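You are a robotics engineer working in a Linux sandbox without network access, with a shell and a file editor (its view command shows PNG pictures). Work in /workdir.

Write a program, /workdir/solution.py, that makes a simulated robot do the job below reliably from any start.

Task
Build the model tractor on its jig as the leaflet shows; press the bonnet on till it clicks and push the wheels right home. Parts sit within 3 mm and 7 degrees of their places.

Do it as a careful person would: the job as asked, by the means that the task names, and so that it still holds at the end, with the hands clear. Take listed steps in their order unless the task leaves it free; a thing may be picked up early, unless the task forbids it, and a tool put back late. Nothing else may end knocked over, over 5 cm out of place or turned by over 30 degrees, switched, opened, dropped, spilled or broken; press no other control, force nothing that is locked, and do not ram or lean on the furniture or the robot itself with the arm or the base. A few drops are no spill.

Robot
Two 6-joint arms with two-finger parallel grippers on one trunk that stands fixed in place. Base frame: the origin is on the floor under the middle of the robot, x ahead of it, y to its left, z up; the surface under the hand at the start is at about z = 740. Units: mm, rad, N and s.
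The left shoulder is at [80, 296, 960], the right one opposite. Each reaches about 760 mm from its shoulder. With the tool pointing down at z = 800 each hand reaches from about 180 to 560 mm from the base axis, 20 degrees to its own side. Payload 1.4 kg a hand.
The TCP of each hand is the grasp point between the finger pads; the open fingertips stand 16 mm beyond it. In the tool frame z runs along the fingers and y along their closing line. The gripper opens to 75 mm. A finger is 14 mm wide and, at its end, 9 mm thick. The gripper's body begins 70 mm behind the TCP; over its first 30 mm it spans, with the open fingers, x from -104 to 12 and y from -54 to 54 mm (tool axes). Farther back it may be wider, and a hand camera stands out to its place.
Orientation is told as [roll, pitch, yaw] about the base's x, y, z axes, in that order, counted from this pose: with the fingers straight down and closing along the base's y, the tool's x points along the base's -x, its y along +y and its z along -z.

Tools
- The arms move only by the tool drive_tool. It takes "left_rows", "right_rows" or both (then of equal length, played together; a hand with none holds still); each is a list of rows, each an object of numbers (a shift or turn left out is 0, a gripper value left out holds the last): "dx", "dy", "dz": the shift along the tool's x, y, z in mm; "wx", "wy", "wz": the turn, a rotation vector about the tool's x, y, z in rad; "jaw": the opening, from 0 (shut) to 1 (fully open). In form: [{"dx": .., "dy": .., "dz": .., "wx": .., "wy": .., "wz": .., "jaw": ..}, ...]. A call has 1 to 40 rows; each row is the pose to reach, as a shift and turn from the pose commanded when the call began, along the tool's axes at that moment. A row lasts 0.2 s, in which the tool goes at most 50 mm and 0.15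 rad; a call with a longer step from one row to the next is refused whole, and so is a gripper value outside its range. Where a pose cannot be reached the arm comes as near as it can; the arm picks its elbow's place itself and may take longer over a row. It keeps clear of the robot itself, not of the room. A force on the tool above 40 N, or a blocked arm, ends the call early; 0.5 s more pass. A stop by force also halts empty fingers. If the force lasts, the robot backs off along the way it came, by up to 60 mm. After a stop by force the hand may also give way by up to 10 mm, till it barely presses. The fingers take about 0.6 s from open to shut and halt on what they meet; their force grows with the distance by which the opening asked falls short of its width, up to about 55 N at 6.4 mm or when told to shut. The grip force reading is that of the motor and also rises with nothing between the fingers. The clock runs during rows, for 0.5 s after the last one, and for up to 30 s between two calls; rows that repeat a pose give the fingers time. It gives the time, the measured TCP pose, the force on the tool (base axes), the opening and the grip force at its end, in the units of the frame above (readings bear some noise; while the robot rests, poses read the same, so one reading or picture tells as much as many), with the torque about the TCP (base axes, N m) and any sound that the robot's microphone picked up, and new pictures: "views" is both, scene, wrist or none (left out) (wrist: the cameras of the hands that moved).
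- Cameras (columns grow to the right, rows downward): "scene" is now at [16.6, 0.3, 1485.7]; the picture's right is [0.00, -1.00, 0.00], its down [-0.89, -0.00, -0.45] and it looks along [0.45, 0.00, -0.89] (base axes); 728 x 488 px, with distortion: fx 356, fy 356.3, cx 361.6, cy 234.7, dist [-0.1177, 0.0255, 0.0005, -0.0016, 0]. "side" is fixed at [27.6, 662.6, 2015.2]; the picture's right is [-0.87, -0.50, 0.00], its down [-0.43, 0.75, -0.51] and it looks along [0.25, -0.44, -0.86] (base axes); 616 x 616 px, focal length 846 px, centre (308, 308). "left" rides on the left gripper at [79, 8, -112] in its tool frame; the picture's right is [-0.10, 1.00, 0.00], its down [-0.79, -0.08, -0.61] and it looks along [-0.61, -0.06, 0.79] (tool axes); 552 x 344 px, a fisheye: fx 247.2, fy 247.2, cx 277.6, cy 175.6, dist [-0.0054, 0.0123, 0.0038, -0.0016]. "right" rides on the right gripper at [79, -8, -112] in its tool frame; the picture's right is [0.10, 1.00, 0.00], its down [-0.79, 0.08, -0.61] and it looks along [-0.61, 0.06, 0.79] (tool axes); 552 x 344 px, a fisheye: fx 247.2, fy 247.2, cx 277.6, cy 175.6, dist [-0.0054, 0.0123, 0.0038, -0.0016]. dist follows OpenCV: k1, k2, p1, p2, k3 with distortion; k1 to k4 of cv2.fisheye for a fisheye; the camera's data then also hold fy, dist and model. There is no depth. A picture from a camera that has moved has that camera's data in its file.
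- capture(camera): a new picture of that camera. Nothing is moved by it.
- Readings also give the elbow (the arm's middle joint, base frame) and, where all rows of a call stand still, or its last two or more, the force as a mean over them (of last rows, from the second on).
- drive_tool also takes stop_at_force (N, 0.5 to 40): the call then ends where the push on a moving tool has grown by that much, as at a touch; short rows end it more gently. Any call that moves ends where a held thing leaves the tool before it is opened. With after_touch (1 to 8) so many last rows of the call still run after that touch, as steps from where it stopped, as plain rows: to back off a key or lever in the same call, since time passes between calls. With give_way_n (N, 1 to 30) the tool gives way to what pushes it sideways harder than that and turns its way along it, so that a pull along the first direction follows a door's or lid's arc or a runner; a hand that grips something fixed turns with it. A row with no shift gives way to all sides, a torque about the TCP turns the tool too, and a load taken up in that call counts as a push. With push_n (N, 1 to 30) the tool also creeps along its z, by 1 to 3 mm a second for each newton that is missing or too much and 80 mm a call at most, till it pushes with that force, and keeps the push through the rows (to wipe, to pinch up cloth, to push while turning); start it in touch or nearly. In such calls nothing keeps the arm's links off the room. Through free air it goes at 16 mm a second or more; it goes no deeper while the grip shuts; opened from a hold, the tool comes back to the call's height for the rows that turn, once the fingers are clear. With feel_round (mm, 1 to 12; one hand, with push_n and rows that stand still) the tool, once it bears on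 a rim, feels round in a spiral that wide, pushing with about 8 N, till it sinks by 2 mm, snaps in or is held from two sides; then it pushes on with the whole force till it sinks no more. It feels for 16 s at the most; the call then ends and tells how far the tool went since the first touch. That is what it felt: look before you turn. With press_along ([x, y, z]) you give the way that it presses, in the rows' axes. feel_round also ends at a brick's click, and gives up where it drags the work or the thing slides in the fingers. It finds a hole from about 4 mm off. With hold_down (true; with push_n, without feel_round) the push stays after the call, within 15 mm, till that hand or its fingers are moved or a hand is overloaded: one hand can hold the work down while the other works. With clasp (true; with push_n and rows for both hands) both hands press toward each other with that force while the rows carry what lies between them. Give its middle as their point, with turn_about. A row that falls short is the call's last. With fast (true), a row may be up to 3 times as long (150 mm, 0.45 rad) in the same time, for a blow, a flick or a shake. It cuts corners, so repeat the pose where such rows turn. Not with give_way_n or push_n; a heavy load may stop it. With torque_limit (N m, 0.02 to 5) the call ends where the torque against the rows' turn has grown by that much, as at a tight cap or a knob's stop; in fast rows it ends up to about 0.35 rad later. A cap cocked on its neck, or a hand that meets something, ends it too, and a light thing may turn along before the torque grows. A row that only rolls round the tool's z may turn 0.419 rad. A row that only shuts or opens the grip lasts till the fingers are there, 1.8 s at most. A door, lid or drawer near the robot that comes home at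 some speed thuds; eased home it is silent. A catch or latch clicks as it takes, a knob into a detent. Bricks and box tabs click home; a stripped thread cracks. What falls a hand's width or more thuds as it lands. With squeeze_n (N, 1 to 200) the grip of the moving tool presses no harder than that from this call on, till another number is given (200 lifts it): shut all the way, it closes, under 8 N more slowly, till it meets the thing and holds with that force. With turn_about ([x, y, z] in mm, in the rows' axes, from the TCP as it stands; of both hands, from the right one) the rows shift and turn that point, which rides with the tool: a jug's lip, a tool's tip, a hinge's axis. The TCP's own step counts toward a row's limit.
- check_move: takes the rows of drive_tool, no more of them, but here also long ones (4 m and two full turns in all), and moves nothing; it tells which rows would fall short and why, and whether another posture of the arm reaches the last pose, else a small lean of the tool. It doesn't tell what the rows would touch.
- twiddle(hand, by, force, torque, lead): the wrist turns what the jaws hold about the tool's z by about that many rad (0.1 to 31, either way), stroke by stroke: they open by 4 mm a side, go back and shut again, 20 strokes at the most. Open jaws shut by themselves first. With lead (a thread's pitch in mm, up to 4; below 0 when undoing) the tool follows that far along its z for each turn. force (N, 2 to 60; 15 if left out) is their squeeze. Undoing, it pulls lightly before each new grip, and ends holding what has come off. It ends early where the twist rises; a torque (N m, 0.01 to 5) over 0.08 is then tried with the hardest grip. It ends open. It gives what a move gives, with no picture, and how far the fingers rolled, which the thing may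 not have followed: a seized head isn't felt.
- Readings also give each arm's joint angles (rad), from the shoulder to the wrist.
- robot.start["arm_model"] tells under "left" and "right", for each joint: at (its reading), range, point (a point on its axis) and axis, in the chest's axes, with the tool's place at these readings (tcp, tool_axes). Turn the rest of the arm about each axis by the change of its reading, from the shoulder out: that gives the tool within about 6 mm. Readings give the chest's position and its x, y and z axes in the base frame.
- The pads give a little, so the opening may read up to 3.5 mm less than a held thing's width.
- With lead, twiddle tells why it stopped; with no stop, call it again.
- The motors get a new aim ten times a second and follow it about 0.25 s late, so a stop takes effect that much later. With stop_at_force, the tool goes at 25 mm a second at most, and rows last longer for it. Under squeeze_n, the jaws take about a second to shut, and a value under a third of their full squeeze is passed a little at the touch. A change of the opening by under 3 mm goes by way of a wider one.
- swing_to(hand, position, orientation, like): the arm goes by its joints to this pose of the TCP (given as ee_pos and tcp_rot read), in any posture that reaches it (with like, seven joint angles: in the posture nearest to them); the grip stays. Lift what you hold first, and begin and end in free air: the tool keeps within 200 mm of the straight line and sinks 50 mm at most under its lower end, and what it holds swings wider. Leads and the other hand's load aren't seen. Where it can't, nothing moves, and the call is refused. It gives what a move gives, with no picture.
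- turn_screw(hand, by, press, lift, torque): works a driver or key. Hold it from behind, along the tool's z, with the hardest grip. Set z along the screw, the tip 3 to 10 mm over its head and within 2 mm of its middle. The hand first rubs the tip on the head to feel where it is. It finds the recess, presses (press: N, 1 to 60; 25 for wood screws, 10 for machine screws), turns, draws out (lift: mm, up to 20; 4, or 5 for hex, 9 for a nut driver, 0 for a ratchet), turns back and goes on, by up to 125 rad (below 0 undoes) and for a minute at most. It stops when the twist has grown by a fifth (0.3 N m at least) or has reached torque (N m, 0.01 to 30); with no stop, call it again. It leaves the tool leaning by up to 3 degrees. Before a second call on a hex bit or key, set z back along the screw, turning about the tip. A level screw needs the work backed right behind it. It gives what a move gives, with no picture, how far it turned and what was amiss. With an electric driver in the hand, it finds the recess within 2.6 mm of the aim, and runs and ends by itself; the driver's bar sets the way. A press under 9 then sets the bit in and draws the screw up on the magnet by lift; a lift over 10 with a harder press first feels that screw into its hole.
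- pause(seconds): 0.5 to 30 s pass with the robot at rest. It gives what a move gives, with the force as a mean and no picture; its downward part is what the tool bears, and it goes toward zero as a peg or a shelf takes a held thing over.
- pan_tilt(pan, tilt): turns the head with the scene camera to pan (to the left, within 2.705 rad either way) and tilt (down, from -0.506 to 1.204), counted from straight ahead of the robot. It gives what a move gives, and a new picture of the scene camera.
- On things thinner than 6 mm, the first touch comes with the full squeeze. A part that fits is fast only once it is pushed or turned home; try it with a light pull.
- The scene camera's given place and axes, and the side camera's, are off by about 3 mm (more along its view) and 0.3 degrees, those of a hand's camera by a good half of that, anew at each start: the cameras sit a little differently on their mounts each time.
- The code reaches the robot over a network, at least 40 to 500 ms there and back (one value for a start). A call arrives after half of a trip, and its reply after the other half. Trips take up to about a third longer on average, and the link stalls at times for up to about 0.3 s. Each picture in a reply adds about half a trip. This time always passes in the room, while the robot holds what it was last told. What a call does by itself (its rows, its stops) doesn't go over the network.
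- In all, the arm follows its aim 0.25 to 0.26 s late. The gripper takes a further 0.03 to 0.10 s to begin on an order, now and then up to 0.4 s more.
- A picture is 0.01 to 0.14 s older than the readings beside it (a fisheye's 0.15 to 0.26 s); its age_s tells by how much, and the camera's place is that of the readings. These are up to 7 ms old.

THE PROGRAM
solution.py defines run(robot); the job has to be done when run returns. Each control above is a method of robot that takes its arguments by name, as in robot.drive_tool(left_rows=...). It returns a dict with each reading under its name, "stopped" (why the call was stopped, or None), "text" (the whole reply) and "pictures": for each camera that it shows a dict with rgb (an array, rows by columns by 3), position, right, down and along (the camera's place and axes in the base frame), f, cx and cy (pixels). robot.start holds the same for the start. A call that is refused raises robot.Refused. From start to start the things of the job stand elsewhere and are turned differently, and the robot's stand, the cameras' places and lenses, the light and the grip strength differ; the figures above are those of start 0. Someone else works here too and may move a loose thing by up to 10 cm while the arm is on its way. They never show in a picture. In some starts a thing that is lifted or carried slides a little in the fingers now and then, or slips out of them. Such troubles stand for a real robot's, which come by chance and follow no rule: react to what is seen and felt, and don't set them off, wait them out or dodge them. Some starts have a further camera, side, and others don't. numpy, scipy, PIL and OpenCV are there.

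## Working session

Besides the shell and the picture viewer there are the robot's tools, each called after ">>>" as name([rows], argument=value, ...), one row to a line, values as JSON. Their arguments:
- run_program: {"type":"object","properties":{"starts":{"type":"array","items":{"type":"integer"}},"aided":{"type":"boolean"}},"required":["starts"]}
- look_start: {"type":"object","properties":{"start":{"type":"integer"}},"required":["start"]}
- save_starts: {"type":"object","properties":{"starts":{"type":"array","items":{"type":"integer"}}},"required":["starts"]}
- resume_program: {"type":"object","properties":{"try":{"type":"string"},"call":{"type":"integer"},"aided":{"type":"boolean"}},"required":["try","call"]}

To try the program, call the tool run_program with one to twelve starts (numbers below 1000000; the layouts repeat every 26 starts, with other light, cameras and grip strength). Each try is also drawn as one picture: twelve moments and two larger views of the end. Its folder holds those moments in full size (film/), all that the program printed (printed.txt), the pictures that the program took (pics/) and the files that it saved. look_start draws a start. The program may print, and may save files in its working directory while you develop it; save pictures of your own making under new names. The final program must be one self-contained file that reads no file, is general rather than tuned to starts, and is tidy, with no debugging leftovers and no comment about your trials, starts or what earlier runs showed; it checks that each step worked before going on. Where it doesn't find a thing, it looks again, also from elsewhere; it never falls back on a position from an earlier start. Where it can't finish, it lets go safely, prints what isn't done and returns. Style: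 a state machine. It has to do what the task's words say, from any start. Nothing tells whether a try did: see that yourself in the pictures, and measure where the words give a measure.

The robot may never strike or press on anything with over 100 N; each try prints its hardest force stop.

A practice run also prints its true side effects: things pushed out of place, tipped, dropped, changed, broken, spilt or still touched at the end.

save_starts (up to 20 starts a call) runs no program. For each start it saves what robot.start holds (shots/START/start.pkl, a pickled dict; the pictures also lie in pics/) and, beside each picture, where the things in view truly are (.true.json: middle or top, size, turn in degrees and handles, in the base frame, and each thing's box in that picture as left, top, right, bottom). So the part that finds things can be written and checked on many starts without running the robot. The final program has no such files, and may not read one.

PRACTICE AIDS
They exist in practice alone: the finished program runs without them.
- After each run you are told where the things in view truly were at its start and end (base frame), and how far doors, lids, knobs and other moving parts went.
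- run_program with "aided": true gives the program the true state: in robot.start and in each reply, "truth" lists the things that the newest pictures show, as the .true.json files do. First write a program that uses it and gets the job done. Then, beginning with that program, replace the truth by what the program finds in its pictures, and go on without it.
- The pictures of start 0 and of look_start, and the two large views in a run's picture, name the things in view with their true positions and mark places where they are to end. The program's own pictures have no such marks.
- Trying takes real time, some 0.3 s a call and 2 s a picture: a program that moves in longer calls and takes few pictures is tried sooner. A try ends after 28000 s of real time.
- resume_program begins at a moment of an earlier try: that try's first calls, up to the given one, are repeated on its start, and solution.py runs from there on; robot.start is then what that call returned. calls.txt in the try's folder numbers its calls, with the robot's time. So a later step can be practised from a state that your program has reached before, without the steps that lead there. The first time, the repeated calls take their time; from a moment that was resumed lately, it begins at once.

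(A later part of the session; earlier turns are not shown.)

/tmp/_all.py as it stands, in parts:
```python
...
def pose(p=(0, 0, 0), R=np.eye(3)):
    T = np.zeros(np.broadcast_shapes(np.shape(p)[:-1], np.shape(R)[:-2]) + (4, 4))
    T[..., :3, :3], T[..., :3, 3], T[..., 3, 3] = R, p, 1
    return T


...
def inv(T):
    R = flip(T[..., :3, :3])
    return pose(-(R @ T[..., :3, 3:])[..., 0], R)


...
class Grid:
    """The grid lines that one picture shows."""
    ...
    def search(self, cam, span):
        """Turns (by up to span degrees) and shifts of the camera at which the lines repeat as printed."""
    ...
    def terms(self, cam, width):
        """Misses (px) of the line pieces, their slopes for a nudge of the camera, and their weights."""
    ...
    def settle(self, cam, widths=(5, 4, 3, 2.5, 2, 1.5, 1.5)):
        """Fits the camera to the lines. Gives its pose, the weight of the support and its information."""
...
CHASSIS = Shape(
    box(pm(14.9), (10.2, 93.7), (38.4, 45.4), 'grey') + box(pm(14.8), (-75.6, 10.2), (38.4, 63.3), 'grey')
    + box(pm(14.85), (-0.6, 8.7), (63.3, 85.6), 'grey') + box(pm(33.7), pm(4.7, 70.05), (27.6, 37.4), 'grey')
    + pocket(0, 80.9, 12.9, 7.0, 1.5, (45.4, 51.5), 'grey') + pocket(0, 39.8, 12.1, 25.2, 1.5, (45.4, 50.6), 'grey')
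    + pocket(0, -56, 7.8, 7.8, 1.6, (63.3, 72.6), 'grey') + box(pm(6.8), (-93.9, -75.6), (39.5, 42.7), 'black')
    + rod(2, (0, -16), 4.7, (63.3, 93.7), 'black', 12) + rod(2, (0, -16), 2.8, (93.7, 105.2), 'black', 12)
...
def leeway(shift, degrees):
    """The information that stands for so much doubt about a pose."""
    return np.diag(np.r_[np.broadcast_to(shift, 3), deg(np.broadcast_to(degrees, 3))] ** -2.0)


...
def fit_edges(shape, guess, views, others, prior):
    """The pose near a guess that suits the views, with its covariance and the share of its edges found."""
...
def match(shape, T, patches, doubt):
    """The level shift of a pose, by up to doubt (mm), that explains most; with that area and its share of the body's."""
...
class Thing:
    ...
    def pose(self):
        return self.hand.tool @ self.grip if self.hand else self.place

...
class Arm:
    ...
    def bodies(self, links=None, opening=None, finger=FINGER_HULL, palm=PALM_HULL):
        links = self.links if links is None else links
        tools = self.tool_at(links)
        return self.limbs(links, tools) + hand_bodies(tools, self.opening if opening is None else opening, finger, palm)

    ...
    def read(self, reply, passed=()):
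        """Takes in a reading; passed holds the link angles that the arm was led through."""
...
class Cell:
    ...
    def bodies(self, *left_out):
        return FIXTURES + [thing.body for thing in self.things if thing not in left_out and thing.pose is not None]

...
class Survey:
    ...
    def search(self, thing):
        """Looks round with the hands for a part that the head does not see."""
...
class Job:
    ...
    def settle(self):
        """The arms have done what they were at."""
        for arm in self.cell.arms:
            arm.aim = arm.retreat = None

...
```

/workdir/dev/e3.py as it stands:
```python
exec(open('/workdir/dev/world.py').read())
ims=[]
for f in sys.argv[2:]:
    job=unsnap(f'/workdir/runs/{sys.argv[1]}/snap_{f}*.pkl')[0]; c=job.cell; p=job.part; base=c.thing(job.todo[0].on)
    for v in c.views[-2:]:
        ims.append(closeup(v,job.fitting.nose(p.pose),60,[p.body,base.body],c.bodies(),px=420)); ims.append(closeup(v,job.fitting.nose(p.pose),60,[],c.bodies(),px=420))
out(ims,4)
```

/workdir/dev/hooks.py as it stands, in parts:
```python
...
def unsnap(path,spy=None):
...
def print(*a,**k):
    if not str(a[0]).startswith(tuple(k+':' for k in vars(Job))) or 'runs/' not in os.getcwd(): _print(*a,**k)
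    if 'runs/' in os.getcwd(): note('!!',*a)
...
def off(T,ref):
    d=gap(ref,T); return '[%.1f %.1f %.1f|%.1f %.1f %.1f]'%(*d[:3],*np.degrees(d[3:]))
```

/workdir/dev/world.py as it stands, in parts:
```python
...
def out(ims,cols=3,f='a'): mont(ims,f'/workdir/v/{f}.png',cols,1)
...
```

```bash
cd /workdir; cat > dev/pr.py <<'EOF'
import sys,glob,re
for d in sorted(sum((glob.glob(f'/workdir/runs/{r}_start*') for r in sys.argv[2:]),[])):
    cur='';o={}
    for l in open(d+'/log.txt'):
        m=re.match(r'\[(\d+)\] (\w+) ?(.*)',l)
        if m: cur=m[3]
        if re.search(sys.argv[1],cur):
            m=re.match(r'  pressed (\d+) \[(.*?)\|.*?\] (\S+)',l)
            if m: o.setdefault(cur,[]).append(f'{m[1]}N[{m[2]}]')
            m=re.match(r'  seating .*?\[(.*?)\|',l)
            if m: o.setdefault(cur,[]).append(f'S[{m[1]}]')
    for k,v in o.items(): print(d.split('/')[-1].replace('_start',':'),''.join(w[0] for w in k.split()),*v[:6])
EOF
python3 dev/pr.py 't wheel|r wheel' 030 032
```

```text
030:1 fwr 3N[0.1 -0.0 -0.1] S[0.1 -0.0 -0.4]
030:1 fwl 3N[-0.3 0.2 0.9] S[-0.6 -0.2 -0.3]
030:1 rwr 3N[0.0 0.1 0.1] S[0.2 -0.1 -0.5]
030:1 rwl 3N[-0.6 -0.1 0.6] S[-0.5 -0.5 -0.1]
030:10 fwr 3N[0.1 0.6 -0.2] S[0.7 0.2 -0.3]
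030:10 fwl 3N[-0.8 0.2 0.6] 5N[-0.5 0.4 0.7] S[-2.0 0.2 -0.4]
030:10 rwr 3N[0.1 -0.4 0.4] S[0.0 -0.2 -0.2]
030:10 rwl 3N[-0.6 -0.3 1.1] S[-0.4 -0.3 -0.6]
030:3 fwr 3N[0.2 -0.3 0.4] S[0.3 -0.1 -0.6]
030:3 rwr 3N[0.0 -0.3 1.1] S[-0.0 -0.4 -0.2]
030:3 rwl 3N[-0.7 -0.6 1.1] S[-0.8 -0.3 -0.1]
030:6 fwr 3N[3.5 0.3 0.1] 5N[3.3 0.0 0.2] 7N[3.3 0.2 0.0] S[4.6 0.1 -0.3] S[5.3 -0.1 -0.9] 3N[1.2 -0.2 -1.1]
030:6 fwl 3N[-0.5 -0.2 -0.1] S[-0.4 -0.3 -0.3]
030:6 rwr 3N[-0.2 -0.1 0.2] S[-0.0 -0.4 -0.3]
030:6 rwl 3N[0.1 -0.6 0.3] S[0.2 -0.1 -0.6]
032:10 fwr 3N[0.1 0.2 -0.2] S[0.4 -0.1 -0.4]
032:10 fwl 3N[-0.3 -0.1 0.1] S[-0.4 -0.1 -0.5]
032:10 rwr 3N[0.1 -0.6 0.2] S[0.0 -0.5 -0.5]
032:10 rwl 3N[-0.8 -0.3 0.8] S[-0.6 -0.6 -0.5]
032:18 fwl 3N[-0.1 -0.2 0.0] S[-0.2 0.2 -0.6]
032:18 rwr 3N[0.1 -0.5 0.4] S[0.4 -0.0 -0.4]
032:18 rwl 3N[-0.2 -0.2 0.7] S[-0.1 0.0 -0.3]
032:19 fwr 3N[0.4 0.0 -0.3] S[0.1 0.4 -0.7]
032:19 fwl 3N[-0.3 -0.2 0.3] S[-0.1 0.1 -0.5]
032:19 rwr 3N[0.0 -0.6 0.6] S[0.3 -0.6 -0.7]
032:19 rwl 3N[-0.6 -0.3 1.1] S[-0.4 -0.3 -0.1]
032:23 fwr 3N[-0.1 0.3 -0.1] S[0.3 -0.6 -0.8]
032:23 fwl 3N[-0.0 0.1 -0.4] S[-0.7 -0.4 -0.4]
032:23 rwr 3N[0.0 -0.5 0.5] S[-0.2 -0.8 0.3]
032:23 rwl 3N[-0.3 -0.2 0.9] S[-0.4 0.0 -0.5]
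032:24 fwr 3N[0.5 -0.1 -0.1] S[0.3 0.0 -0.6]
032:24 fwl 3N[-0.1 -0.0 -0.3] S[-0.1 0.3 -0.5]
032:24 rwr 3N[0.4 -0.1 0.1] S[0.3 -0.2 -0.5]
032:24 rwl 3N[-0.7 -0.5 1.0] S[-0.3 -0.1 -0.5]
032:3 fwr 3N[0.1 0.1 -0.4] S[0.0 -0.0 -0.8]
032:3 fwl 3N[-2.3 0.4 1.8] 5N[-1.0 0.4 2.4]
032:6 fwr 3N[0.0 0.1 -0.3] S[-0.0 0.1 -0.4]
032:6 fwl 3N[0.1 -0.4 -0.1] S[-0.0 0.1 -0.7]
032:6 rwr 3N[0.3 0.0 -0.8] S[0.5 0.0 -0.6]
032:6 rwl 3N[0.1 -0.2 0.5] S[0.1 0.1 -1.1]
```

```bash
cd /workdir; ls runs/032_start25/snap_017* runs/032_start3/snap_07[12]*; OMP_NUM_THREADS=1 python3 dev/e3.py 032_start25 0173 0177_rec
```

```text
runs/032_start25/snap_0173_push_home.pkl
runs/032_start25/snap_0177_recover.pkl
runs/032_start3/snap_0712_push_home.pkl
runs/032_start3/snap_0724_recover.pkl
```

View /workdir/v/a.png

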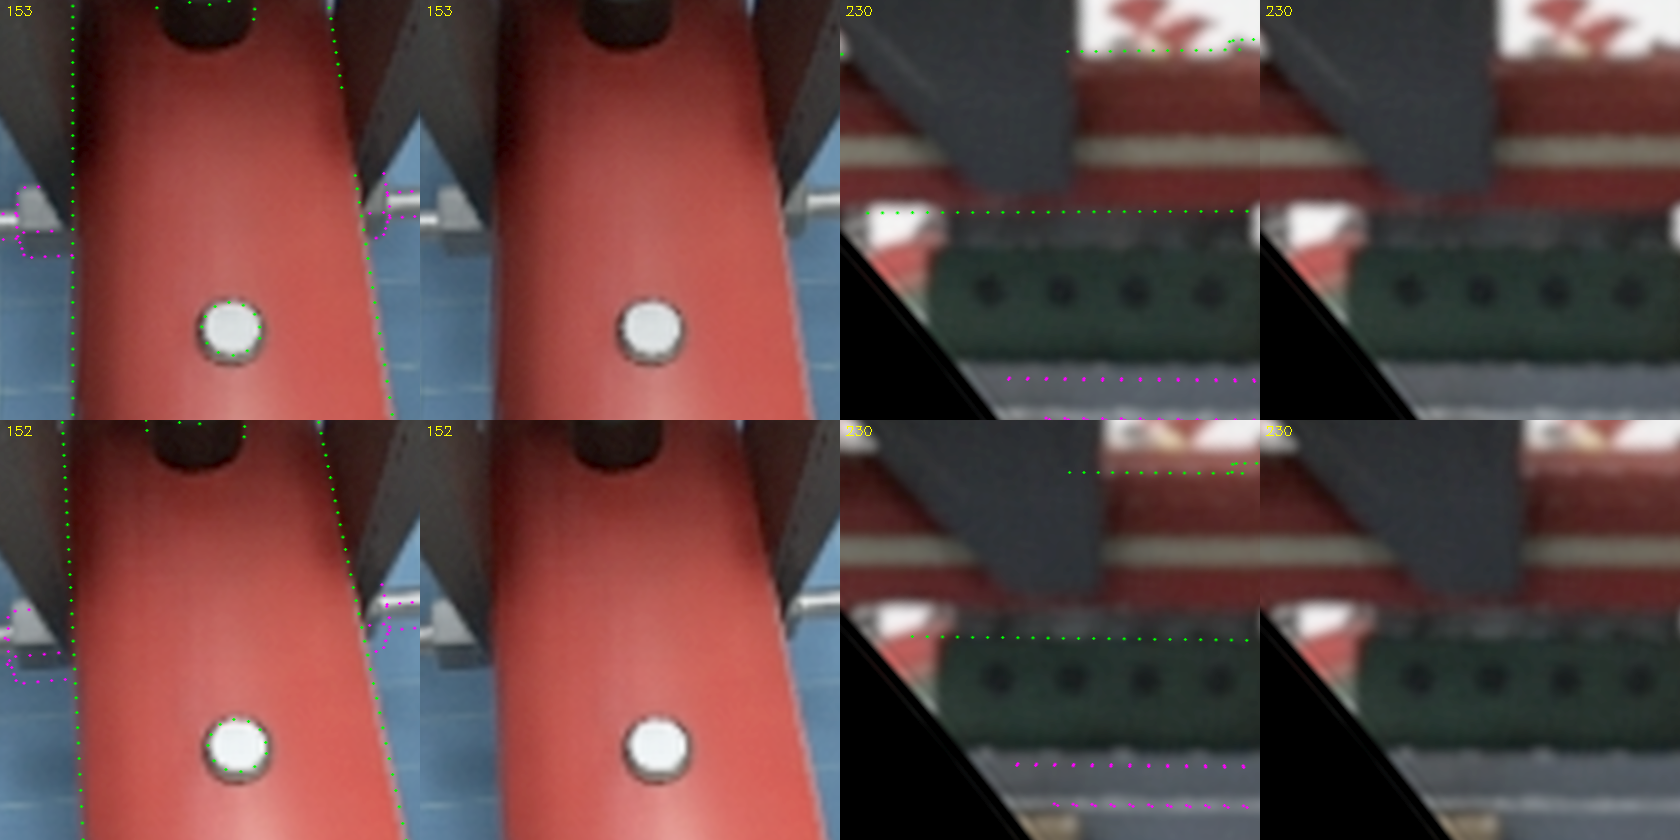

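```bash
cd /workdir; cat src/25_* src/50_*; cat src/30_*
```

```text
class Calibration:
    """Where a hand's camera truly is (board frame) at given joint readings; learns from located pictures."""

    JOINT_SD = np.array([0.04, 0.01, 0.005, 0.0015, 0.01, 0.01, 0.01])
    RIGID_SD = np.repeat([6.0, 0.012, 2.0, 0.004, 1.5], [3, 3, 3, 3, 2])
    BACKLASH = np.array([3.0, 1.0, 1.0, 1.5, 2.0, 3.0]) * 1e-3
    NOISE = np.diag(np.repeat([0.4, 0.0016], 3) ** 2)

    def __init__(self, chain, mount, board):
        self.chain, self.mount, self.from_base = chain, mount, inv(board)
        self.terms = np.zeros(6 * len(self.JOINT_SD) + len(self.RIGID_SD))
        self.doubt = np.eye(len(self.terms))
        self.samples, self.rest = [], np.zeros(6)

    @property
    def backlash(self):
        learnt = self.terms[:-len(self.RIGID_SD)].reshape(6, -1)[:, 3] * self.JOINT_SD[3]
        return np.maximum(self.BACKLASH - learnt, 3e-4)

    def model(self, q, slack):
        """Camera poses, their slopes for the joints and for the rigid terms, and the joint terms' factors."""
        T, axes, points = self.chain.frames(q)
        load = np.cross(axes, apply(T, (-40, 0, -110))[..., None, :] - points)[..., 2]
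        for joint, end, weight in ((1, 2, 1.5), (1, 3, 1.0), (2, 3, 1.0)):
            load[..., joint] += weight * np.cross(axes[..., joint, :], points[..., end, :] - points[..., joint, :])[..., 2]
        factors = np.stack([np.ones_like(q), load / 100, np.tanh(load / 5), slack + 0 * q, q - self.chain.at,
                            np.sin(q), np.cos(q)], -1) * self.JOINT_SD
        offsets = (factors * self.terms[:-len(self.RIGID_SD)].reshape(6, -1)).sum(-1) - self.BACKLASH * slack
        T, axes, points = self.chain.frames(q + offsets)
        R = self.from_base[:3, :3]
        cam, axes, points = self.from_base @ T @ self.mount, axes @ R.T, apply(self.from_base, points)
        eye = cam[..., None, :3, 3]
        J = flip(np.concatenate([np.cross(axes, eye - points), axes], -1))
        rigid = np.zeros(J.shape[:-1] + self.RIGID_SD.shape)
        rigid[..., :6] = np.eye(6)
        rigid[..., :3, 3:6] = flip(np.cross(np.eye(3), eye - points[..., :1, :]))
        rigid[..., :3, 6:9] = rigid[..., 3:, 9:12] = cam[..., :3, :3]
        rigid[..., :3, 12:] = flip(unit(np.diff(points[..., 1:4, :], axis=-2)))
        rigid *= self.RIGID_SD
        return nudged(cam, rigid @ self.terms[-len(self.RIGID_SD):]), J, rigid, factors

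    def slopes(self, q, slack):
        """Camera poses, and their slopes for all the learnt terms."""
        cam, J, rigid, factors = self.model(q, slack)
        return cam, np.concatenate([(J[..., None] * factors[..., None, :, :]).reshape(J.shape[:-1] + (-1,)), rigid], -1)

    def camera(self, q, slack):
        """The model, put right near the posture of the last picture."""
        cam, J = self.model(q, slack)[:2]
        if self.samples:
            cam = nudged(cam, self.rest * np.exp(-8 * ((q - self.samples[-1][0]) ** 2).sum(-1, keepdims=True)))
        return cam, J

    def spread(self, q, slack):
        slopes = self.slopes(q, slack)[1]
        return slopes @ self.doubt @ slopes.T + self.NOISE

    def learn(self, q, slack, cam, information):
        weight = np.linalg.inv(self.NOISE + np.linalg.inv(information + 1e-6 * np.eye(6)))
        self.refit(self.samples[-119:] + [(q, slack, cam, weight)])

    def refit(self, samples):
        self.samples = samples
        qs, slacks, cams, weights = map(np.array, zip(*samples))
        for _ in range(3 if len(qs) < 6 else 1):
            guess, slopes = self.slopes(qs, slacks)
            miss = gap(guess, cams)
            odd = np.einsum('ni,nij,nj->n', miss, weights, miss) * (len(qs) > 12)
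            pull = (weights @ slopes / np.sqrt(np.maximum(odd / 25, 1))[:, None, None]).reshape(-1, len(self.terms))
            self.doubt = np.linalg.inv(pull.T @ slopes.reshape(pull.shape) + np.eye(len(self.terms)))
            self.terms = self.terms + self.doubt @ (pull.T @ miss.ravel() - self.terms)
        self.rest = gap(self.model(qs[-1], slacks[-1])[0], cams[-1])
# ----------------------------------------------------------------------------------------------
# Pictures, and fitting a shape's edges to them. A body is a pair of a shape and its pose.
# ----------------------------------------------------------------------------------------------
MAT_COLOUR = np.array([85.0, 122.0, 158.0])

# With the white balance set by the mat: the ends and the width of each paint's streak of chroma, and its brightness.
PAINTS = {
    'mat': (-0.245 - 0.135j, -0.30 - 0.165j, 0.015, 35, 180),
    'line': (-0.25 - 0.14j, 0j, 0.015, 120, 300),
    'table': (0.035 + 0.028j, 0.08 + 0.065j, 0.012, 110, 300),
    'floor': (0j, 0.22 + 0.09j, 0.03, 0, 130),
    'wood': (0.1 + 0.07j, 0.3 + 0.2j, 0.03, 18, 200),
    'red': (0.24 + 0.01j, 1.05 + 0.03j, 0.05, 20, 230),
    'yellow': (0.2 + 0.26j, 0.58 + 0.44j, 0.06, 45, 240),
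    'green': (-0.04 + 0.085j, -0.19 + 0.01j, 0.03, 16, 130),
    'cream': (-0.02 + 0.03j, 0.16 + 0.16j, 0.03, 55, 240),
    'black': (-0.15 - 0.09j, 0.04 + 0.03j, 0.02, 0, 100),
    'grille': (-0.18 - 0.11j, 0.07 + 0.05j, 0.02, 0, 150),
    'grey': (-0.07 - 0.04j, 0.02 + 0.02j, 0.015, 45, 300),
    'steel': (-0.19 - 0.11j, 0.08 + 0.05j, 0.02, 55, 400),
}
PAINTS['hole'] = PAINTS['robot'] = PAINTS['black']


def likeness(colours, paint):
    """How well colours suit a paint, from 0 to 1."""
    start, end, width, dark, light = PAINTS[paint]
    level = colours.mean(-1) + 10
    along = (colours @ np.exp(2j * np.pi / 3 * np.arange(3)) / (1.5 * level) - start) * abs(end - start) / (end - start)
    off = np.maximum(np.abs(along - np.clip(along.real, 0, abs(end - start))) - width, 0) / (0.012 + 0.9 / level)
    beyond = np.log(level / np.clip(level, dark + 10, light + 10)) / 0.12
    return np.exp(-0.5 * np.minimum(off ** 2 + beyond ** 2, 50))


def reach_along(bodies, eye, dirs):
    """How far each ray from the eye gets before it meets one of the bodies."""
    reach = np.full(len(dirs), np.inf)
    for shape, T in bodies:
        reach = np.minimum(reach, shape.hits(apply(inv(T), eye), dirs @ T[:3, :3])[0])
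    return reach


def in_frame(lens, pts, border):
    """Pixels of points given in camera axes, and whether the picture holds them."""
    uv = lens.project(pts)
    inside = (uv > border).all(-1) & (uv < (lens.width - border, lens.height - border)).all(-1) & (pts[..., 2] > 0)
    return uv, inside & (size(uv - lens.c) < (268 - border if lens.fisheye else 380))


def white_balance(rgb, otherwise):
    mat = rgb[::2, ::2][mat_mask(rgb)[::2, ::2]]
    return MAT_COLOUR / np.median(mat, 0) if len(mat) > 1000 else otherwise


class View:
    """A picture, the pose of its camera, and the bodies of the robot as they were then."""

    def __init__(self, picture, cam, robot, balance, trust=1.0):
        self.rgb, self.lens, self.cam, self.robot = picture['rgb'], Lens(picture), cam, robot
        self.balance, self.trust, self.eye = balance, trust, cam[:3, 3]

    def pixels(self, pts, border=4):
        return in_frame(self.lens, apply(inv(self.cam), pts), border)

    def sees(self, pts, others):
        d = pts - self.eye
        return self.pixels(pts)[1] & (reach_along([*self.robot, *others], self.eye, unit(d)) > size(d) - 1)

    def colours(self, uv):
        """Balanced colours at a grid of pixels."""
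        found = cv2.remap(self.rgb, uv.astype(np.float32), None, cv2.INTER_CUBIC, borderMode=cv2.BORDER_REPLICATE)
        return found * self.balance

    def steps(self, uv, normals, span, sides):
        """Places (px along each normal) and odds of the likeliest steps in colour between the paints of two sides."""
        ts = np.arange(-span - 1.5, span + 1.51, 0.5)
        at, along = uv[:, None] + normals[:, None] * ts[:, None], (normals[:, ::-1] * [0.8, -0.8])[:, None]
        profile = sum(self.colours(at + k * along) for k in (-1, 0, 1)) / 3
        tone = 14 * np.sqrt(profile + 25)
        slope = size(tone[:, 2:] - tone[:, :-2])
        before, here, after = slope[:, 1:-3], slope[:, 2:-2], slope[:, 3:-1]
        places = ts[3:-3] + 0.25 * (before - after) / np.minimum(before - 2 * here + after, -1e-6)
        odds = np.clip((here - 3.5) / 24, 0, 1) * (here > before) * (here >= after)
        for paints, facing, colours in zip(sides, sides[::-1], (profile[:, :-6], profile[:, 6:])):
            for paint in set(paints) | set(facing) - {''}:
                if paint:
                    mine, beside = paints == paint, (paints == '') & (facing == paint)
                    odds[mine] *= 0.15 + 0.85 * likeness(colours[mine], paint)
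                    odds[beside] *= 1 - 0.75 * likeness(colours[beside], paint)
        best = np.argsort(-odds, 1)[:, :4]
        return np.take_along_axis(places, best, 1), np.take_along_axis(odds, best, 1)

    def trace(self, shape, T, others, doubt):
        """For the edges that show: slopes (px) for a nudge of the pose, steps found within doubt (mm), and weights."""
        edges, eye = shape.edges, apply(inv(T), self.eye)
        d = edges.p - eye
        a, b = (edges.n1 * unit(d)).sum(1), (edges.n2 * unit(d)).sum(1)
        some = np.nonzero((a * b < 0) | (edges.sharp & (np.maximum(a, b) < -0.12)))[0]
        some = some[self.sees(apply(T, edges.p[some]), others)]
        some = some[shape.hits(eye, unit(d[some]))[0] > size(d[some]) - 0.8]
        if len(some) < 4:
            return np.zeros((0, 6)), np.zeros((0, 4)), np.zeros((0, 4)), np.zeros(0)
        pts = apply(T, edges.p[some])
        uv = self.pixels(pts)[0]
        slopes = np.stack([self.pixels(pts + 0.01 * e)[0] - uv for e in np.eye(3)], -1) * 100
        along = np.einsum('nij,nj->ni', slopes, edges.t[some] @ T[:3, :3].T)
        normals = unit(along)[:, ::-1] * [1, -1]
        J = np.einsum('ni,nij->nj', normals, slopes)
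        aside = (1.5 * J / (J * J).sum(1, keepdims=True)) @ T[:3, :3]
        sides = [shape.paints_met(eye, d[some] + k * aside) for k in (-1, 1)]
        span = np.clip(np.ceil(doubt * np.median(size(J))), 3, 16)
        weights = np.minimum(size(along) * shape.spacing / 2, 1) * np.where(sides[0] == sides[1], 0.5, 1)
        weights *= np.where((np.array(shape.paints)[edges.solid[some]] == 'steel') & edges.sharp[some], 0.3, 1)
        return np.hstack([J, np.cross(pts - T[:3, 3], J)]), *self.steps(uv, normals, span, sides), weights


def leeway(shift, degrees):
    """The information that stands for so much doubt about a pose."""
    return np.diag(np.r_[np.broadcast_to(shift, 3), deg(np.broadcast_to(degrees, 3))] ** -2.0)


FAIR_SHARE = 0.35
SCATTER = np.random.default_rng(0).normal(size=(24, 6)) * (np.arange(24) > 0)[:, None]


def fit_edges(shape, guess, views, others, prior):
    """The pose near a guess that suits the views, with its covariance and the share of its edges found."""
    spread = np.linalg.cholesky(np.linalg.inv(prior))
    T, nudges = guess, SCATTER @ spread.T
    wide = 2.5 * (size(spread[:3]).max() + shape.radius * size(spread[3:]).max() / 2)
    for doubt, widths in ((wide, (2.5, 2.0, 1.5, 1.2, 1.0, 1.0)), (0, (1.2, 1.0, 0.8, 0.8))):
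        traces = [view.trace(shape, T, others, doubt) for view in views]
        J, places, odds, lengths = map(np.concatenate, zip(*traces))
        weights = np.concatenate([trace[3] * view.trust / (1 + trace[3].sum() / 60) for view, trace in zip(views, traces)])
        squares = (J[:, :, None] * J[:, None]).reshape(-1, 36)
        for width in widths:
            misses = places - (nudges @ J.T)[..., None]
            near = odds * np.exp(-0.5 * np.minimum((misses / width) ** 2, 50))
            total, off = near.sum(-1), gap(T, guess) - nudges
            share = weights / (total + 0.15) / width ** 2
            H = prior + ((share * total) @ squares).reshape(-1, 6, 6)
            pull = (share * (near * misses).sum(-1)) @ J + off @ prior
            nudges = nudges + 1.3 * np.linalg.solve(H, pull[..., None])[..., 0]
        best = np.argmax(np.log(total + 0.15) @ weights - ((off @ prior) * off).sum(1) / 2)
        T, nudges = nudged(T, nudges[best]), np.zeros((1, 6))
    return SimpleNamespace(pose=T, doubt=np.linalg.inv(H[0]), length=lengths.sum(),
                           share=(total[0] / (total[0] + 0.15)) @ lengths / (lengths.sum() + 1e-9))
# ----------------------------------------------------------------------------------------------
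# The mat: its printed grid tells where a camera is. Board frame: origin on the mat under the
# middle of the chassis, x across the tractor (away from the robot), y toward its nose, z up.
# ----------------------------------------------------------------------------------------------
MAT_LO, MAT_HI = np.array([-123.0, -308.5]), np.array([194.0, 308.5])
HALF_ROW = np.array([10.22, 29.46, 49.86, 69.15, 89.6, 108.89, 129.33, 148.63, 169.07, 188.31, 208.76, 228, 248.45,
                     267.79, 288.13, 300.16])
LINES = (np.array([-103.38, -83.81, -63.74, -44.21, -24.09, -4.77, 15.36, 34.93, 55, 74.47, 94.55, 114.12, 134.19,
                   153.56, 173.74, 185.78]),
         np.r_[-HALF_ROW[::-1], HALF_ROW])
PITCH = (19.8, 19.86)
MAT_MARKS = np.array([(x, y, 0) for x in range(-100, 190, 40) for y in range(-280, 290, 40)
                      if abs(x) > 40 or abs(y) > 100], float)


def blueness(rgb):
    f = cv2.GaussianBlur(rgb.astype(np.float32), (0, 0), 0.8)
    return (f[..., 2] - f[..., 0]) / (f.sum(-1) + 25)


def mat_mask(rgb):
    b = blueness(rgb)
    strong = b[b > 0.12]
    level = np.median(strong) if strong.size > 200 else 0.24
    return b > 0.55 * level


def ridge_points(rgb, mask):
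    """Middles and directions of the thin light lines on the mat."""
    inside = cv2.morphologyEx(mask.astype(np.uint8), cv2.MORPH_CLOSE, np.ones((3, 3), np.uint8))
    inside = cv2.erode(inside, np.ones((7, 7), np.uint8)) > 0
    g = np.log(cv2.GaussianBlur(rgb[..., :2].astype(np.float32).mean(-1), (0, 0), 1.0) + 8)
    gy, gx = np.gradient(g)
    xx, yy, xy = (cv2.Sobel(g, cv2.CV_32F, a, b, ksize=3) / 4 for a, b in ((2, 0), (0, 2), (1, 1)))
    strength = np.hypot((xx - yy) / 2, xy) - (xx + yy) / 2
    a, b = (cv2.GaussianBlur(m * strength, (0, 0), 1.8) for m in (yy - xx, -2 * xy))
    angle = 0.5 * np.arctan2(b, a)
    nx, ny = np.cos(angle), np.sin(angle)
    curve = xx * nx * nx + 2 * xy * nx * ny + yy * ny * ny
    t = -(gx * nx + gy * ny) / np.minimum(curve, -1e-6)
    floor = max(0.006, 1.5 * np.median(np.abs(curve[inside]))) if inside.any() else 1
    v, u = np.nonzero(inside & (curve < -floor) & (np.abs(t * nx) <= 0.55) & (np.abs(t * ny) <= 0.55))
    n = np.stack([nx[v, u], ny[v, u]], 1).astype(float)
    return np.stack([u, v], 1) + n * t[v, u, None], n[:, ::-1] * [1, -1]


def on_plane(cam, rays, z=0.0):
    d = rays @ cam[:3, :3].T
    return cam[:3, 3] + d * ((z - cam[2, 3]) / np.minimum(d[..., 2], -1e-3))[..., None]


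class Grid:
    """The grid lines that one picture shows."""

    def __init__(self, rgb, lens):
        self.mask = mat_mask(rgb)
        uv, along = ridge_points(rgb, self.mask)
        self.f = lens.f[0]
        self.rays = lens.rays(uv)
        self.planes = unit(np.cross(self.rays, lens.rays(uv + along)))

    def families(self, cam):
        """For each line piece: the board coordinate that is constant along it, and whether it is usable."""
        n = self.planes @ cam[:3, :3].T
        d = self.rays @ cam[:3, :3].T
        slant = np.abs(n[:, :2]) / np.sqrt(1 - d[:, :2] ** 2)
        return slant.argmax(1), (slant.min(1) < 0.35) & (d[:, 2] < -0.3)

    def search(self, cam, span):
        """Turns (by up to span degrees) and shifts of the camera at which the lines repeat as printed."""
        k, ok = self.families(cam)
        d = self.rays @ cam[:3, :3].T
        steps = deg(np.arange(-span, span + 0.1, 1.5))
        turns = np.stack(np.meshgrid(steps, steps, steps), -1).reshape(-1, 3)
        Rs = Rotation.from_rotvec(turns).as_matrix().astype(np.float32)
        heights = cam[2, 3] * (1 + 0.016 * np.arange(-1, 1.01, 1 / max(2, round(65 * (4 + span) / cam[2, 3])))
                               * max(2, round(65 * (4 + span) / cam[2, 3])))
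        sums = []
        for a in (0, 1):
            mine = np.nonzero(ok & (k == a))[0]
            if len(mine) < 15:
                return []
            mine = mine[np.argsort(d[mine, 2])][:max(150, int(0.75 * len(mine)))]
            q = Rs @ d[mine[::max(1, len(mine) // 200)]].T.astype(np.float32)
            wave = (q[:, a] / -q[:, 2])[:, None] * (2 * np.pi / PITCH[a] * heights).astype(np.float32)[:, None]
            sums.append(np.cos(wave).mean(-1) + 1j * np.sin(wave).mean(-1))
        score = np.abs(sums[0]) + np.abs(sums[1])
        found = []
        for i in np.argsort(-score.max(1))[:3]:
            j = score[i].argmax()
            step = [0, 0, heights[j] - cam[2, 3]]
            for a in (0, 1):
                printed = np.exp(2j * np.pi / PITCH[a] * (LINES[a][1:-1] - cam[a, 3])).sum()
                step[a] = np.angle(printed * np.conj(sums[a][i, j])) / (2 * np.pi) * PITCH[a]
            found.append(nudged(cam, np.r_[step, turns[i]]))
        return found

    def terms(self, cam, width):
        """Misses (px) of the line pieces, their slopes for a nudge of the camera, and their weights."""
        k, ok = self.families(cam)
        p = on_plane(cam, self.rays)
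        at = p[np.arange(len(p)), k]
        for a in (0, 1):
            lines = LINES[a]
            at[k == a] = lines[np.searchsorted((lines[1:] + lines[:-1]) / 2, at[k == a])]
            ok &= (p[:, a] > lines[0] - 3) & (p[:, a] < lines[-1] + 3)
        k, at, d = k[ok], at[ok], self.rays[ok] @ cam[:3, :3].T
        across = np.eye(3)[k]
        v = across * (at - cam[k, 3])[:, None] - EZ * cam[2, 3]
        n = np.cross(np.eye(3)[1 - k], v)
        n = unit(n)
        e = self.f * (n * d).sum(1)
        reach = cam[2, 3] / -d[:, 2]
        J = self.f * np.hstack([n / reach[:, None], np.cross(d, n)])
        return e, J, np.maximum(1 - (e / width) ** 2, 0) ** 2

    def settle(self, cam, widths=(5, 4, 3, 2.5, 2, 1.5, 1.5)):
        """Fits the camera to the lines. Gives its pose, the weight of the support and its information."""
        damp = np.diag([0.02] * 3 + [500.0] * 3)
        for width in widths:
            e, J, w = self.terms(cam, width)
            H = (J.T * w) @ J
            cam = nudged(cam, -np.linalg.solve(H + damp, (J.T * w) @ e))
        return cam, float(w.sum()), H


def outline_score(mask, lens, cam):
    """How well the blue of a picture keeps to the mat's outline."""
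    v, u = np.mgrid[2:lens.height:4, 2:lens.width:4].reshape(2, -1)
    p = on_plane(cam, lens.rays(np.stack([u, v], 1)[mask[v, u]]))[:, :2]
    beyond = np.maximum(MAT_LO - p, p - MAT_HI).max(1)
    return -float((beyond > 2).sum())


def locate_camera(rgb, lens, guess, spread):
    """The camera's pose and its information from the grid, given a guess with its covariance; None if unsure."""
    grid = Grid(rgb, lens)
    if len(grid.rays) < 150:
        return None
    shift_sd, turn_sd = (np.sqrt(np.linalg.eigvalsh(block)[-1]) for block in (spread[:3, :3], spread[3:, 3:]))
    starts = [guess] if shift_sd < 2.5 else []
    if shift_sd > 0.9:
        starts += grid.search(guess, 1.5 * min(5, round(np.degrees(turn_sd) * 1.6 + 1)))
    if not starts:
        return None
    cam, support, H = max((grid.settle(start) for start in starts), key=lambda fit: fit[1])
    weight = np.linalg.inv(spread + np.linalg.inv(H / 4 + 1e-6 * np.eye(6)))

    def surprise(T):
        return np.einsum('...i,ij,...j', gap(guess, T), weight, gap(guess, T))

    cells = shifted(cam, np.mgrid[-2:3, -2:3, :1].reshape(3, -1).T * (*PITCH, 0))
    fits = [grid.settle(cell, (2.5, 1.5, 1.5, 1.5)) for cell in cells[surprise(cells) < surprise(cells).min() + 25]]
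    cam, support, H = fits[0] if len(fits) == 1 else max(
        fits, key=lambda fit: fit[1] / 10 + outline_score(grid.mask, lens, fit[0]) - surprise(fit[0]))
    if support < max(100, 0.3 * len(grid.terms(cam, 1.5)[0])) or surprise(cam) > (40 if apart(guess, cam)[0] > 5 else 400):
        return None
    return cam, H / 4


def locate_head(picture, guess):
    """The head camera's pose from the grid, given a close guess; None if unsure."""
    grid = Grid(picture['rgb'], Lens(picture))
    if len(grid.rays) < 300:
        return None
    cam, support, _ = max((grid.settle(shifted(guess, EZ * dz), (3, 2.5, 2, 2, 1.5, 1.5, 1.2, 1.2)) for dz in (-7, 0, 7)),
                          key=lambda fit: fit[1])
    return cam if support > 0.5 * len(grid.rays) else None


def find_board(picture, height):
    """The board's pose in the base frame from a head picture that shows the whole mat, or None."""
    mask = cv2.morphologyEx(mat_mask(picture['rgb']).astype(np.uint8), cv2.MORPH_OPEN, np.ones((3, 3), np.uint8))
    outlines = cv2.findContours(mask, cv2.RETR_EXTERNAL, cv2.CHAIN_APPROX_NONE)[0]
    if not outlines:
        return None
    cam, rays = camera_pose(picture), Lens(picture).rays(max(outlines, key=cv2.contourArea)[:, 0])
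    for _ in range(2):
        middle, sides, angle = cv2.minAreaRect(on_plane(cam, rays, height)[:, :2].astype(np.float32))
        scale = (MAT_HI - MAT_LO) / (np.sort(sides) + 1)
        if np.abs(scale - 1).max() > 0.04:
            return None
        board = spin(EZ, (angle + 90 * (sides[0] > sides[1]) + 90) % 180 - 90, (*middle, height))
        height = cam[2, 3] + (height - cam[2, 3]) * scale[1]
    board = board @ pose((*-(MAT_LO + MAT_HI) / 2, 0))
    located = locate_head(picture, inv(board) @ cam)
    return board if located is None else nudged(board, gap(board, cam @ inv(located)) * (1, 1, 1, 0, 0, 1))
```

```bash
cd /workdir; cat > dev/t1.py <<'EOF'
exec(open('/workdir/dev/world.py').read())
for f in ('0161_ent','0173_push','0177_rec'):
    j=unsnap(f'/workdir/runs/032_start25/snap_{f}*.pkl')[0]; c=j.cell
    print(f,[v.trust for v in c.views[-8:]])
v=c.views[-2]; a=c.arms[0]
g=Grid(v.rgb,v.lens); print(len(g.rays))
for v in c.views[-8::2]:
    g=Grid(v.rgb,v.lens); cam,sup,H=g.settle(v.cam); print(len(g.rays),sup,len(g.terms(cam,1.5)[0]),off(cam,v.cam),np.sqrt(np.diag(np.linalg.inv(H/4+1e-6*np.eye(6))))*[1,1,1,57,57,57], off(fit_edges(CHASSIS,pose(),[v],c.bodies(c.chassis),leeway(3,0.5)).pose,pose()))
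out([cv2.resize(v.rgb[:,:,::-1],None,fx=1.5,fy=1.5) for v in c.views[-2:]],2)
EOF
OMP_NUM_THREADS=1 python3 dev/t1.py; cat src/68_*
```

```text
0161_ent [1.0, 1.0, 1.0, 1.0, 1.0, 1.0, 1.0, 1.0]
0173_push [1.0, 1.0, 1.0, 1.0, 1.0, 1.0, 1.0, 1.0]
0177_rec [1.0, 1.0, 1.0, 1.0, 1.0, 1.0, 0.3, 1.0]
4052
3928 3325.065329868892 3642 [0.0 0.0 -0.0|0.0 0.0 -0.0] [0.4 0.3 0.2 0.1 0.1 0. ] [0.4 -0.6 0.8|-0.2 -0.1 -0.1]
3979 3389.5445360328404 3697 [-0.0 0.0 -0.0|0.0 -0.0 -0.0] [0.4 0.3 0.2 0.1 0.1 0. ] [0.5 -0.5 0.4|-0.2 0.0 -0.1]
4187 3437.036110239167 3832 [-0.0 -0.0 -0.0|0.0 -0.0 0.0] [0.3 0.3 0.2 0.1 0.1 0. ] [-0.5 -0.3 0.4|-0.2 -0.1 0.0]
4052 3379.0813981955052 3747 [-1.1 -2.7 5.0|-0.7 -0.2 -0.0] [0.3 0.3 0.2 0.1 0.1 0. ] [-0.2 4.1 -2.9|0.1 -0.1 -0.1]
# ----------------------------------------------------------------------------------------------
# Finding the board and the parts
# ----------------------------------------------------------------------------------------------
MAT_HEIGHT = 750.0
HEAD_AIMS = [(0, 1.05), (0, 0.9), (0.3, 1.0), (-0.3, 1.0), (0, 1.2), (0.6, 0.9), (-0.6, 0.9)]
SEARCH_SPOTS = [(60, -60), (60, 60), (120, -230), (-20, -250), (-100, 0), (100, 260), (-60, 280), (0, 420), (0, -420)]


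def cube(middle, half):
    return np.asarray(middle) + box(pm(half), pm(half), (0, half), '')[0][0]


def slanted(d):
    """A price for directions of view: least for one that is steep, but clear of the glare from above."""
    return 6 * (d[:, 2] + 0.83) ** 2 + 8 * np.maximum(-d[:, 2] - 0.9, 0)


def differs(pts, before, after):
    """Whether the colours at some points have changed from one view to another."""
    colours = [view.colours(view.pixels(pts)[0][None])[0] for view in (before, after)]
    return (size(colours[0] - colours[1]) > 45).mean() > 0.15


class Survey:
    def __init__(self, cell):
        self.cell, self.mistakes = cell, []

    def find_board(self):
        for pan, tilt in HEAD_AIMS:
            board = find_board(self.cell.ask('pan_tilt', pan=pan, tilt=tilt)['pictures']['scene'], MAT_HEIGHT)
            if board is not None:
                return self.cell.set_board(board)
        raise Setback('the board is not to be seen')

    def calibrate(self, arm):
        """Looks at the mat's corners and at the chassis, to learn where the camera and the fingers truly are."""
        cell = self.cell
        targets = [(-60, 230 * arm.sign, 0), (100, 230 * arm.sign, 0), (0, 70, 50), (0, -55, 60)]
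        for attempt in range(9):
            if len(arm.calibration.samples) < len(targets):
                cell.go_to_see([arm], cube(targets[len(arm.calibration.samples)], 20), [],
                               lambda d: 2 * (d[:, 2] + 1) + cell.random.random(len(d)), 200, 300)
                view = cell.look(arm)
                if attempt == 0:
                    self.find_fingers(arm, view)
        cell.park(arm)
        if len(arm.calibration.samples) < len(targets):
            raise Setback(f"the {arm.side} camera does not find the mat's grid")

    @staticmethod
    def find_fingers(arm, view):
        fingers = Shape(both_sides(moved(FINGER.solids, pose(EY * arm.opening / 2)), 1), 2)
        view = copy(view)
        view.cam, view.eye, view.robot, view.trust = arm.read_mount, arm.read_mount[:3, 3], [(PALM, pose())], 1.0
        fit = fit_edges(fingers, pose(), [view], [], leeway(1.7, 0.2))
        arm.mount = inv(fit.pose) @ arm.read_mount
        note('mount', show(fit.pose), '%.2f' % fit.share)

    def find_chassis(self):
        if self.cell.follow_base(self.cell.chassis, self.cell.views) < FAIR_SHARE:
            raise Setback('the chassis is not on its jig')

    def take_stock(self):
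        """From the head: notices which loose parts have moved, and finds those whose places are not known."""
        cell = self.cell
        cell.park(*cell.arms)
        view = cell.look_from_head()
        for thing in cell.loose():
            if thing.overview and thing.place is not None and differs(apply(thing.place, thing.shape.skin), thing.overview, view):
                note('changed', thing.kind)
                thing.forget()
            thing.overview = view
        self.find_in_holders(view)
        self.find_in(view)

    def find_in_holders(self, view):
        cell = self.cell
        for thing in cell.missing():
            for place in HOLDERS.get(thing.kind, []):
                if not any(size(T[:3, 3] - place) < 15 for shape, T in cell.bodies() if shape is thing.shape):
                    patch = Patch(view, place + thing.shape.middle, 80, 1.5, cell.bodies())
                    found = match(thing.shape, pose(place), [patch], 3)
                    note('holder', thing.kind, '%.2f' % found.quality)
                    if found.quality > 0.06:
                        thing.place = pose(place)
                        break

    def find_in(self, view):
        cell = self.cell
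        if not cell.missing():
            return
        patch = Patch(view, np.array([60, 0, 8.0]), (280, 560), 2.0, cell.bodies())
        for thing in cell.missing():
            spots = [spot for spot in patch.spots(thing.kind)
                     if not any(kind == thing.kind and size(spot[:2] - at[:2]) < 20 for kind, at in self.mistakes)]
            rivals = sum(MAIN_PAINTS[other.kind] == MAIN_PAINTS[thing.kind] for other in cell.missing())
            found = max((recognise(thing.kind, spot, [view], cell.bodies(), 4 + 0.5 * thing.shape.radius)
                         for spot in spots[:rivals + 1]), key=lambda found: found.worth, default=None)
            if found and found.quality > 0.15:
                thing.place = found.pose
                patch.allow_for(*thing.body)

    def search(self, thing):
        """Looks round with the hands for a part that the head does not see."""
        cell = self.cell
        for x, y in SEARCH_SPOTS:
            with suppress(Setback):
                arm = cell.go_to_see(cell.arms, cube((x, y, 0), 45), cell.bodies(), lambda d: d[:, 0] + d[:, 2], 230, 330)
                self.find_in(cell.look(arm))
                cell.park(arm)
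            if thing.place is not None:
                return
        self.mistakes = []
        raise Setback(f'the {thing.kind} is not to be seen')

    def examine(self, thing):
        """Finds how a part lies, from two sides or more; and its neighbours too, where they show."""
        cell, views = self.cell, []
        spot, pts = thing.middle, apply(thing.place, thing.shape.skin[::len(thing.shape.skin) // 25])
        for _ in range(4):
            seen = np.array([unit(spot - view.eye) for view in views] + [EZ])
            arm = cell.go_to_see(cell.arms, pts, cell.bodies(thing),
                                 lambda d: slanted(d) + 12 * np.maximum(d @ seen.T - 0.75, 0).sum(1), 160, 260)
            views.append(cell.look(arm))
            if len(views) > 1 and self.identify(thing, views):
                break
        else:
            self.mistakes.append((thing.kind, spot))
            thing.forget()
        if not thing.examined:
            raise Setback(f'the {thing.kind} is not where it seemed to be')
        for other in cell.loose():
            if other.place is not None and not other.examined and size(other.middle - spot) < 130:
                pts = apply(other.place, other.shape.skin)
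                if all(view.sees(pts, cell.bodies(other)).mean() > 0.7 for view in views):
                    self.identify(other, views)

    def look_over(self, pts, directions):
        """Views of some points on the tractor, from near each of the directions."""
        cell, views = self.cell, []
        for direction in unit(directions):
            with suppress(Setback):
                views.append(cell.look(cell.go_to_see(cell.arms, pts, [], lambda d: 6 * (1 - d @ direction), 170, 290)))
        if not views:
            raise Setback('no hand can look at the tractor')
        cell.follow_base(cell.chassis, views)
        return views

    def seating(self, thing, slot, views):
        """Measures a part at its slot, and tells whether it is 'home', 'near' to that or 'away'."""
        cell = self.cell
        seat, way_out = cell.nearest_seat(slot, thing.place), cell.slot_pose(slot)[1]
        guesses = [seat, shifted(seat, way_out * 4), shifted(seat, way_out * slot.depth * 0.7)]
        guesses += [thing.place] * bool(apart(thing.place, seat)[0] < slot.depth + 8)
        fit = max((fit_edges(thing.shape, guess, views, cell.bodies(thing), leeway(1.2, 2.5)) for guess in guesses),
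                  key=lambda fit: fit.share - apart(fit.pose, seat)[0] / 100)
        distance, angle = apart(fit.pose, seat)
        note('  seating', slot.name, off(fit.pose, seat), '%.2f %.0f' % (fit.share, fit.length), cell.robot.file)
        if fit.length < 12:
            return 'home'
        if fit.share < FAIR_SHARE:
            return 'away'
        thing.place = fit.pose
        return 'home' if distance < 2.2 and angle < 6.5 else 'near'

    def identify(self, thing, views):
        """Sets the pose of the part that the views show at a thing's place: itself, or one of its paint and size."""
        cell = self.cell
        rivals = {other.kind: other for other in cell.loose() if not other.examined and other.kind not in HOLDERS
                  and MAIN_PAINTS[other.kind] == MAIN_PAINTS[thing.kind]}
        found, which = max(((recognise(kind, thing.middle, views, cell.bodies(thing), 4 + 0.4 * thing.shape.radius), other)
                            for kind, other in {**rivals, thing.kind: thing}.items()), key=lambda pair: pair[0].worth)
        note('  identify', thing.kind, which.kind, 'q%.2f e%.2f' % (found.quality, found.share), show(found.pose))
        if found.share < 0.42 or found.quality < (0.3 if found.share < 0.58 else 0.12):
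            return False
        thing.forget()
        which.place, which.examined = found.pose, True
        return True
```

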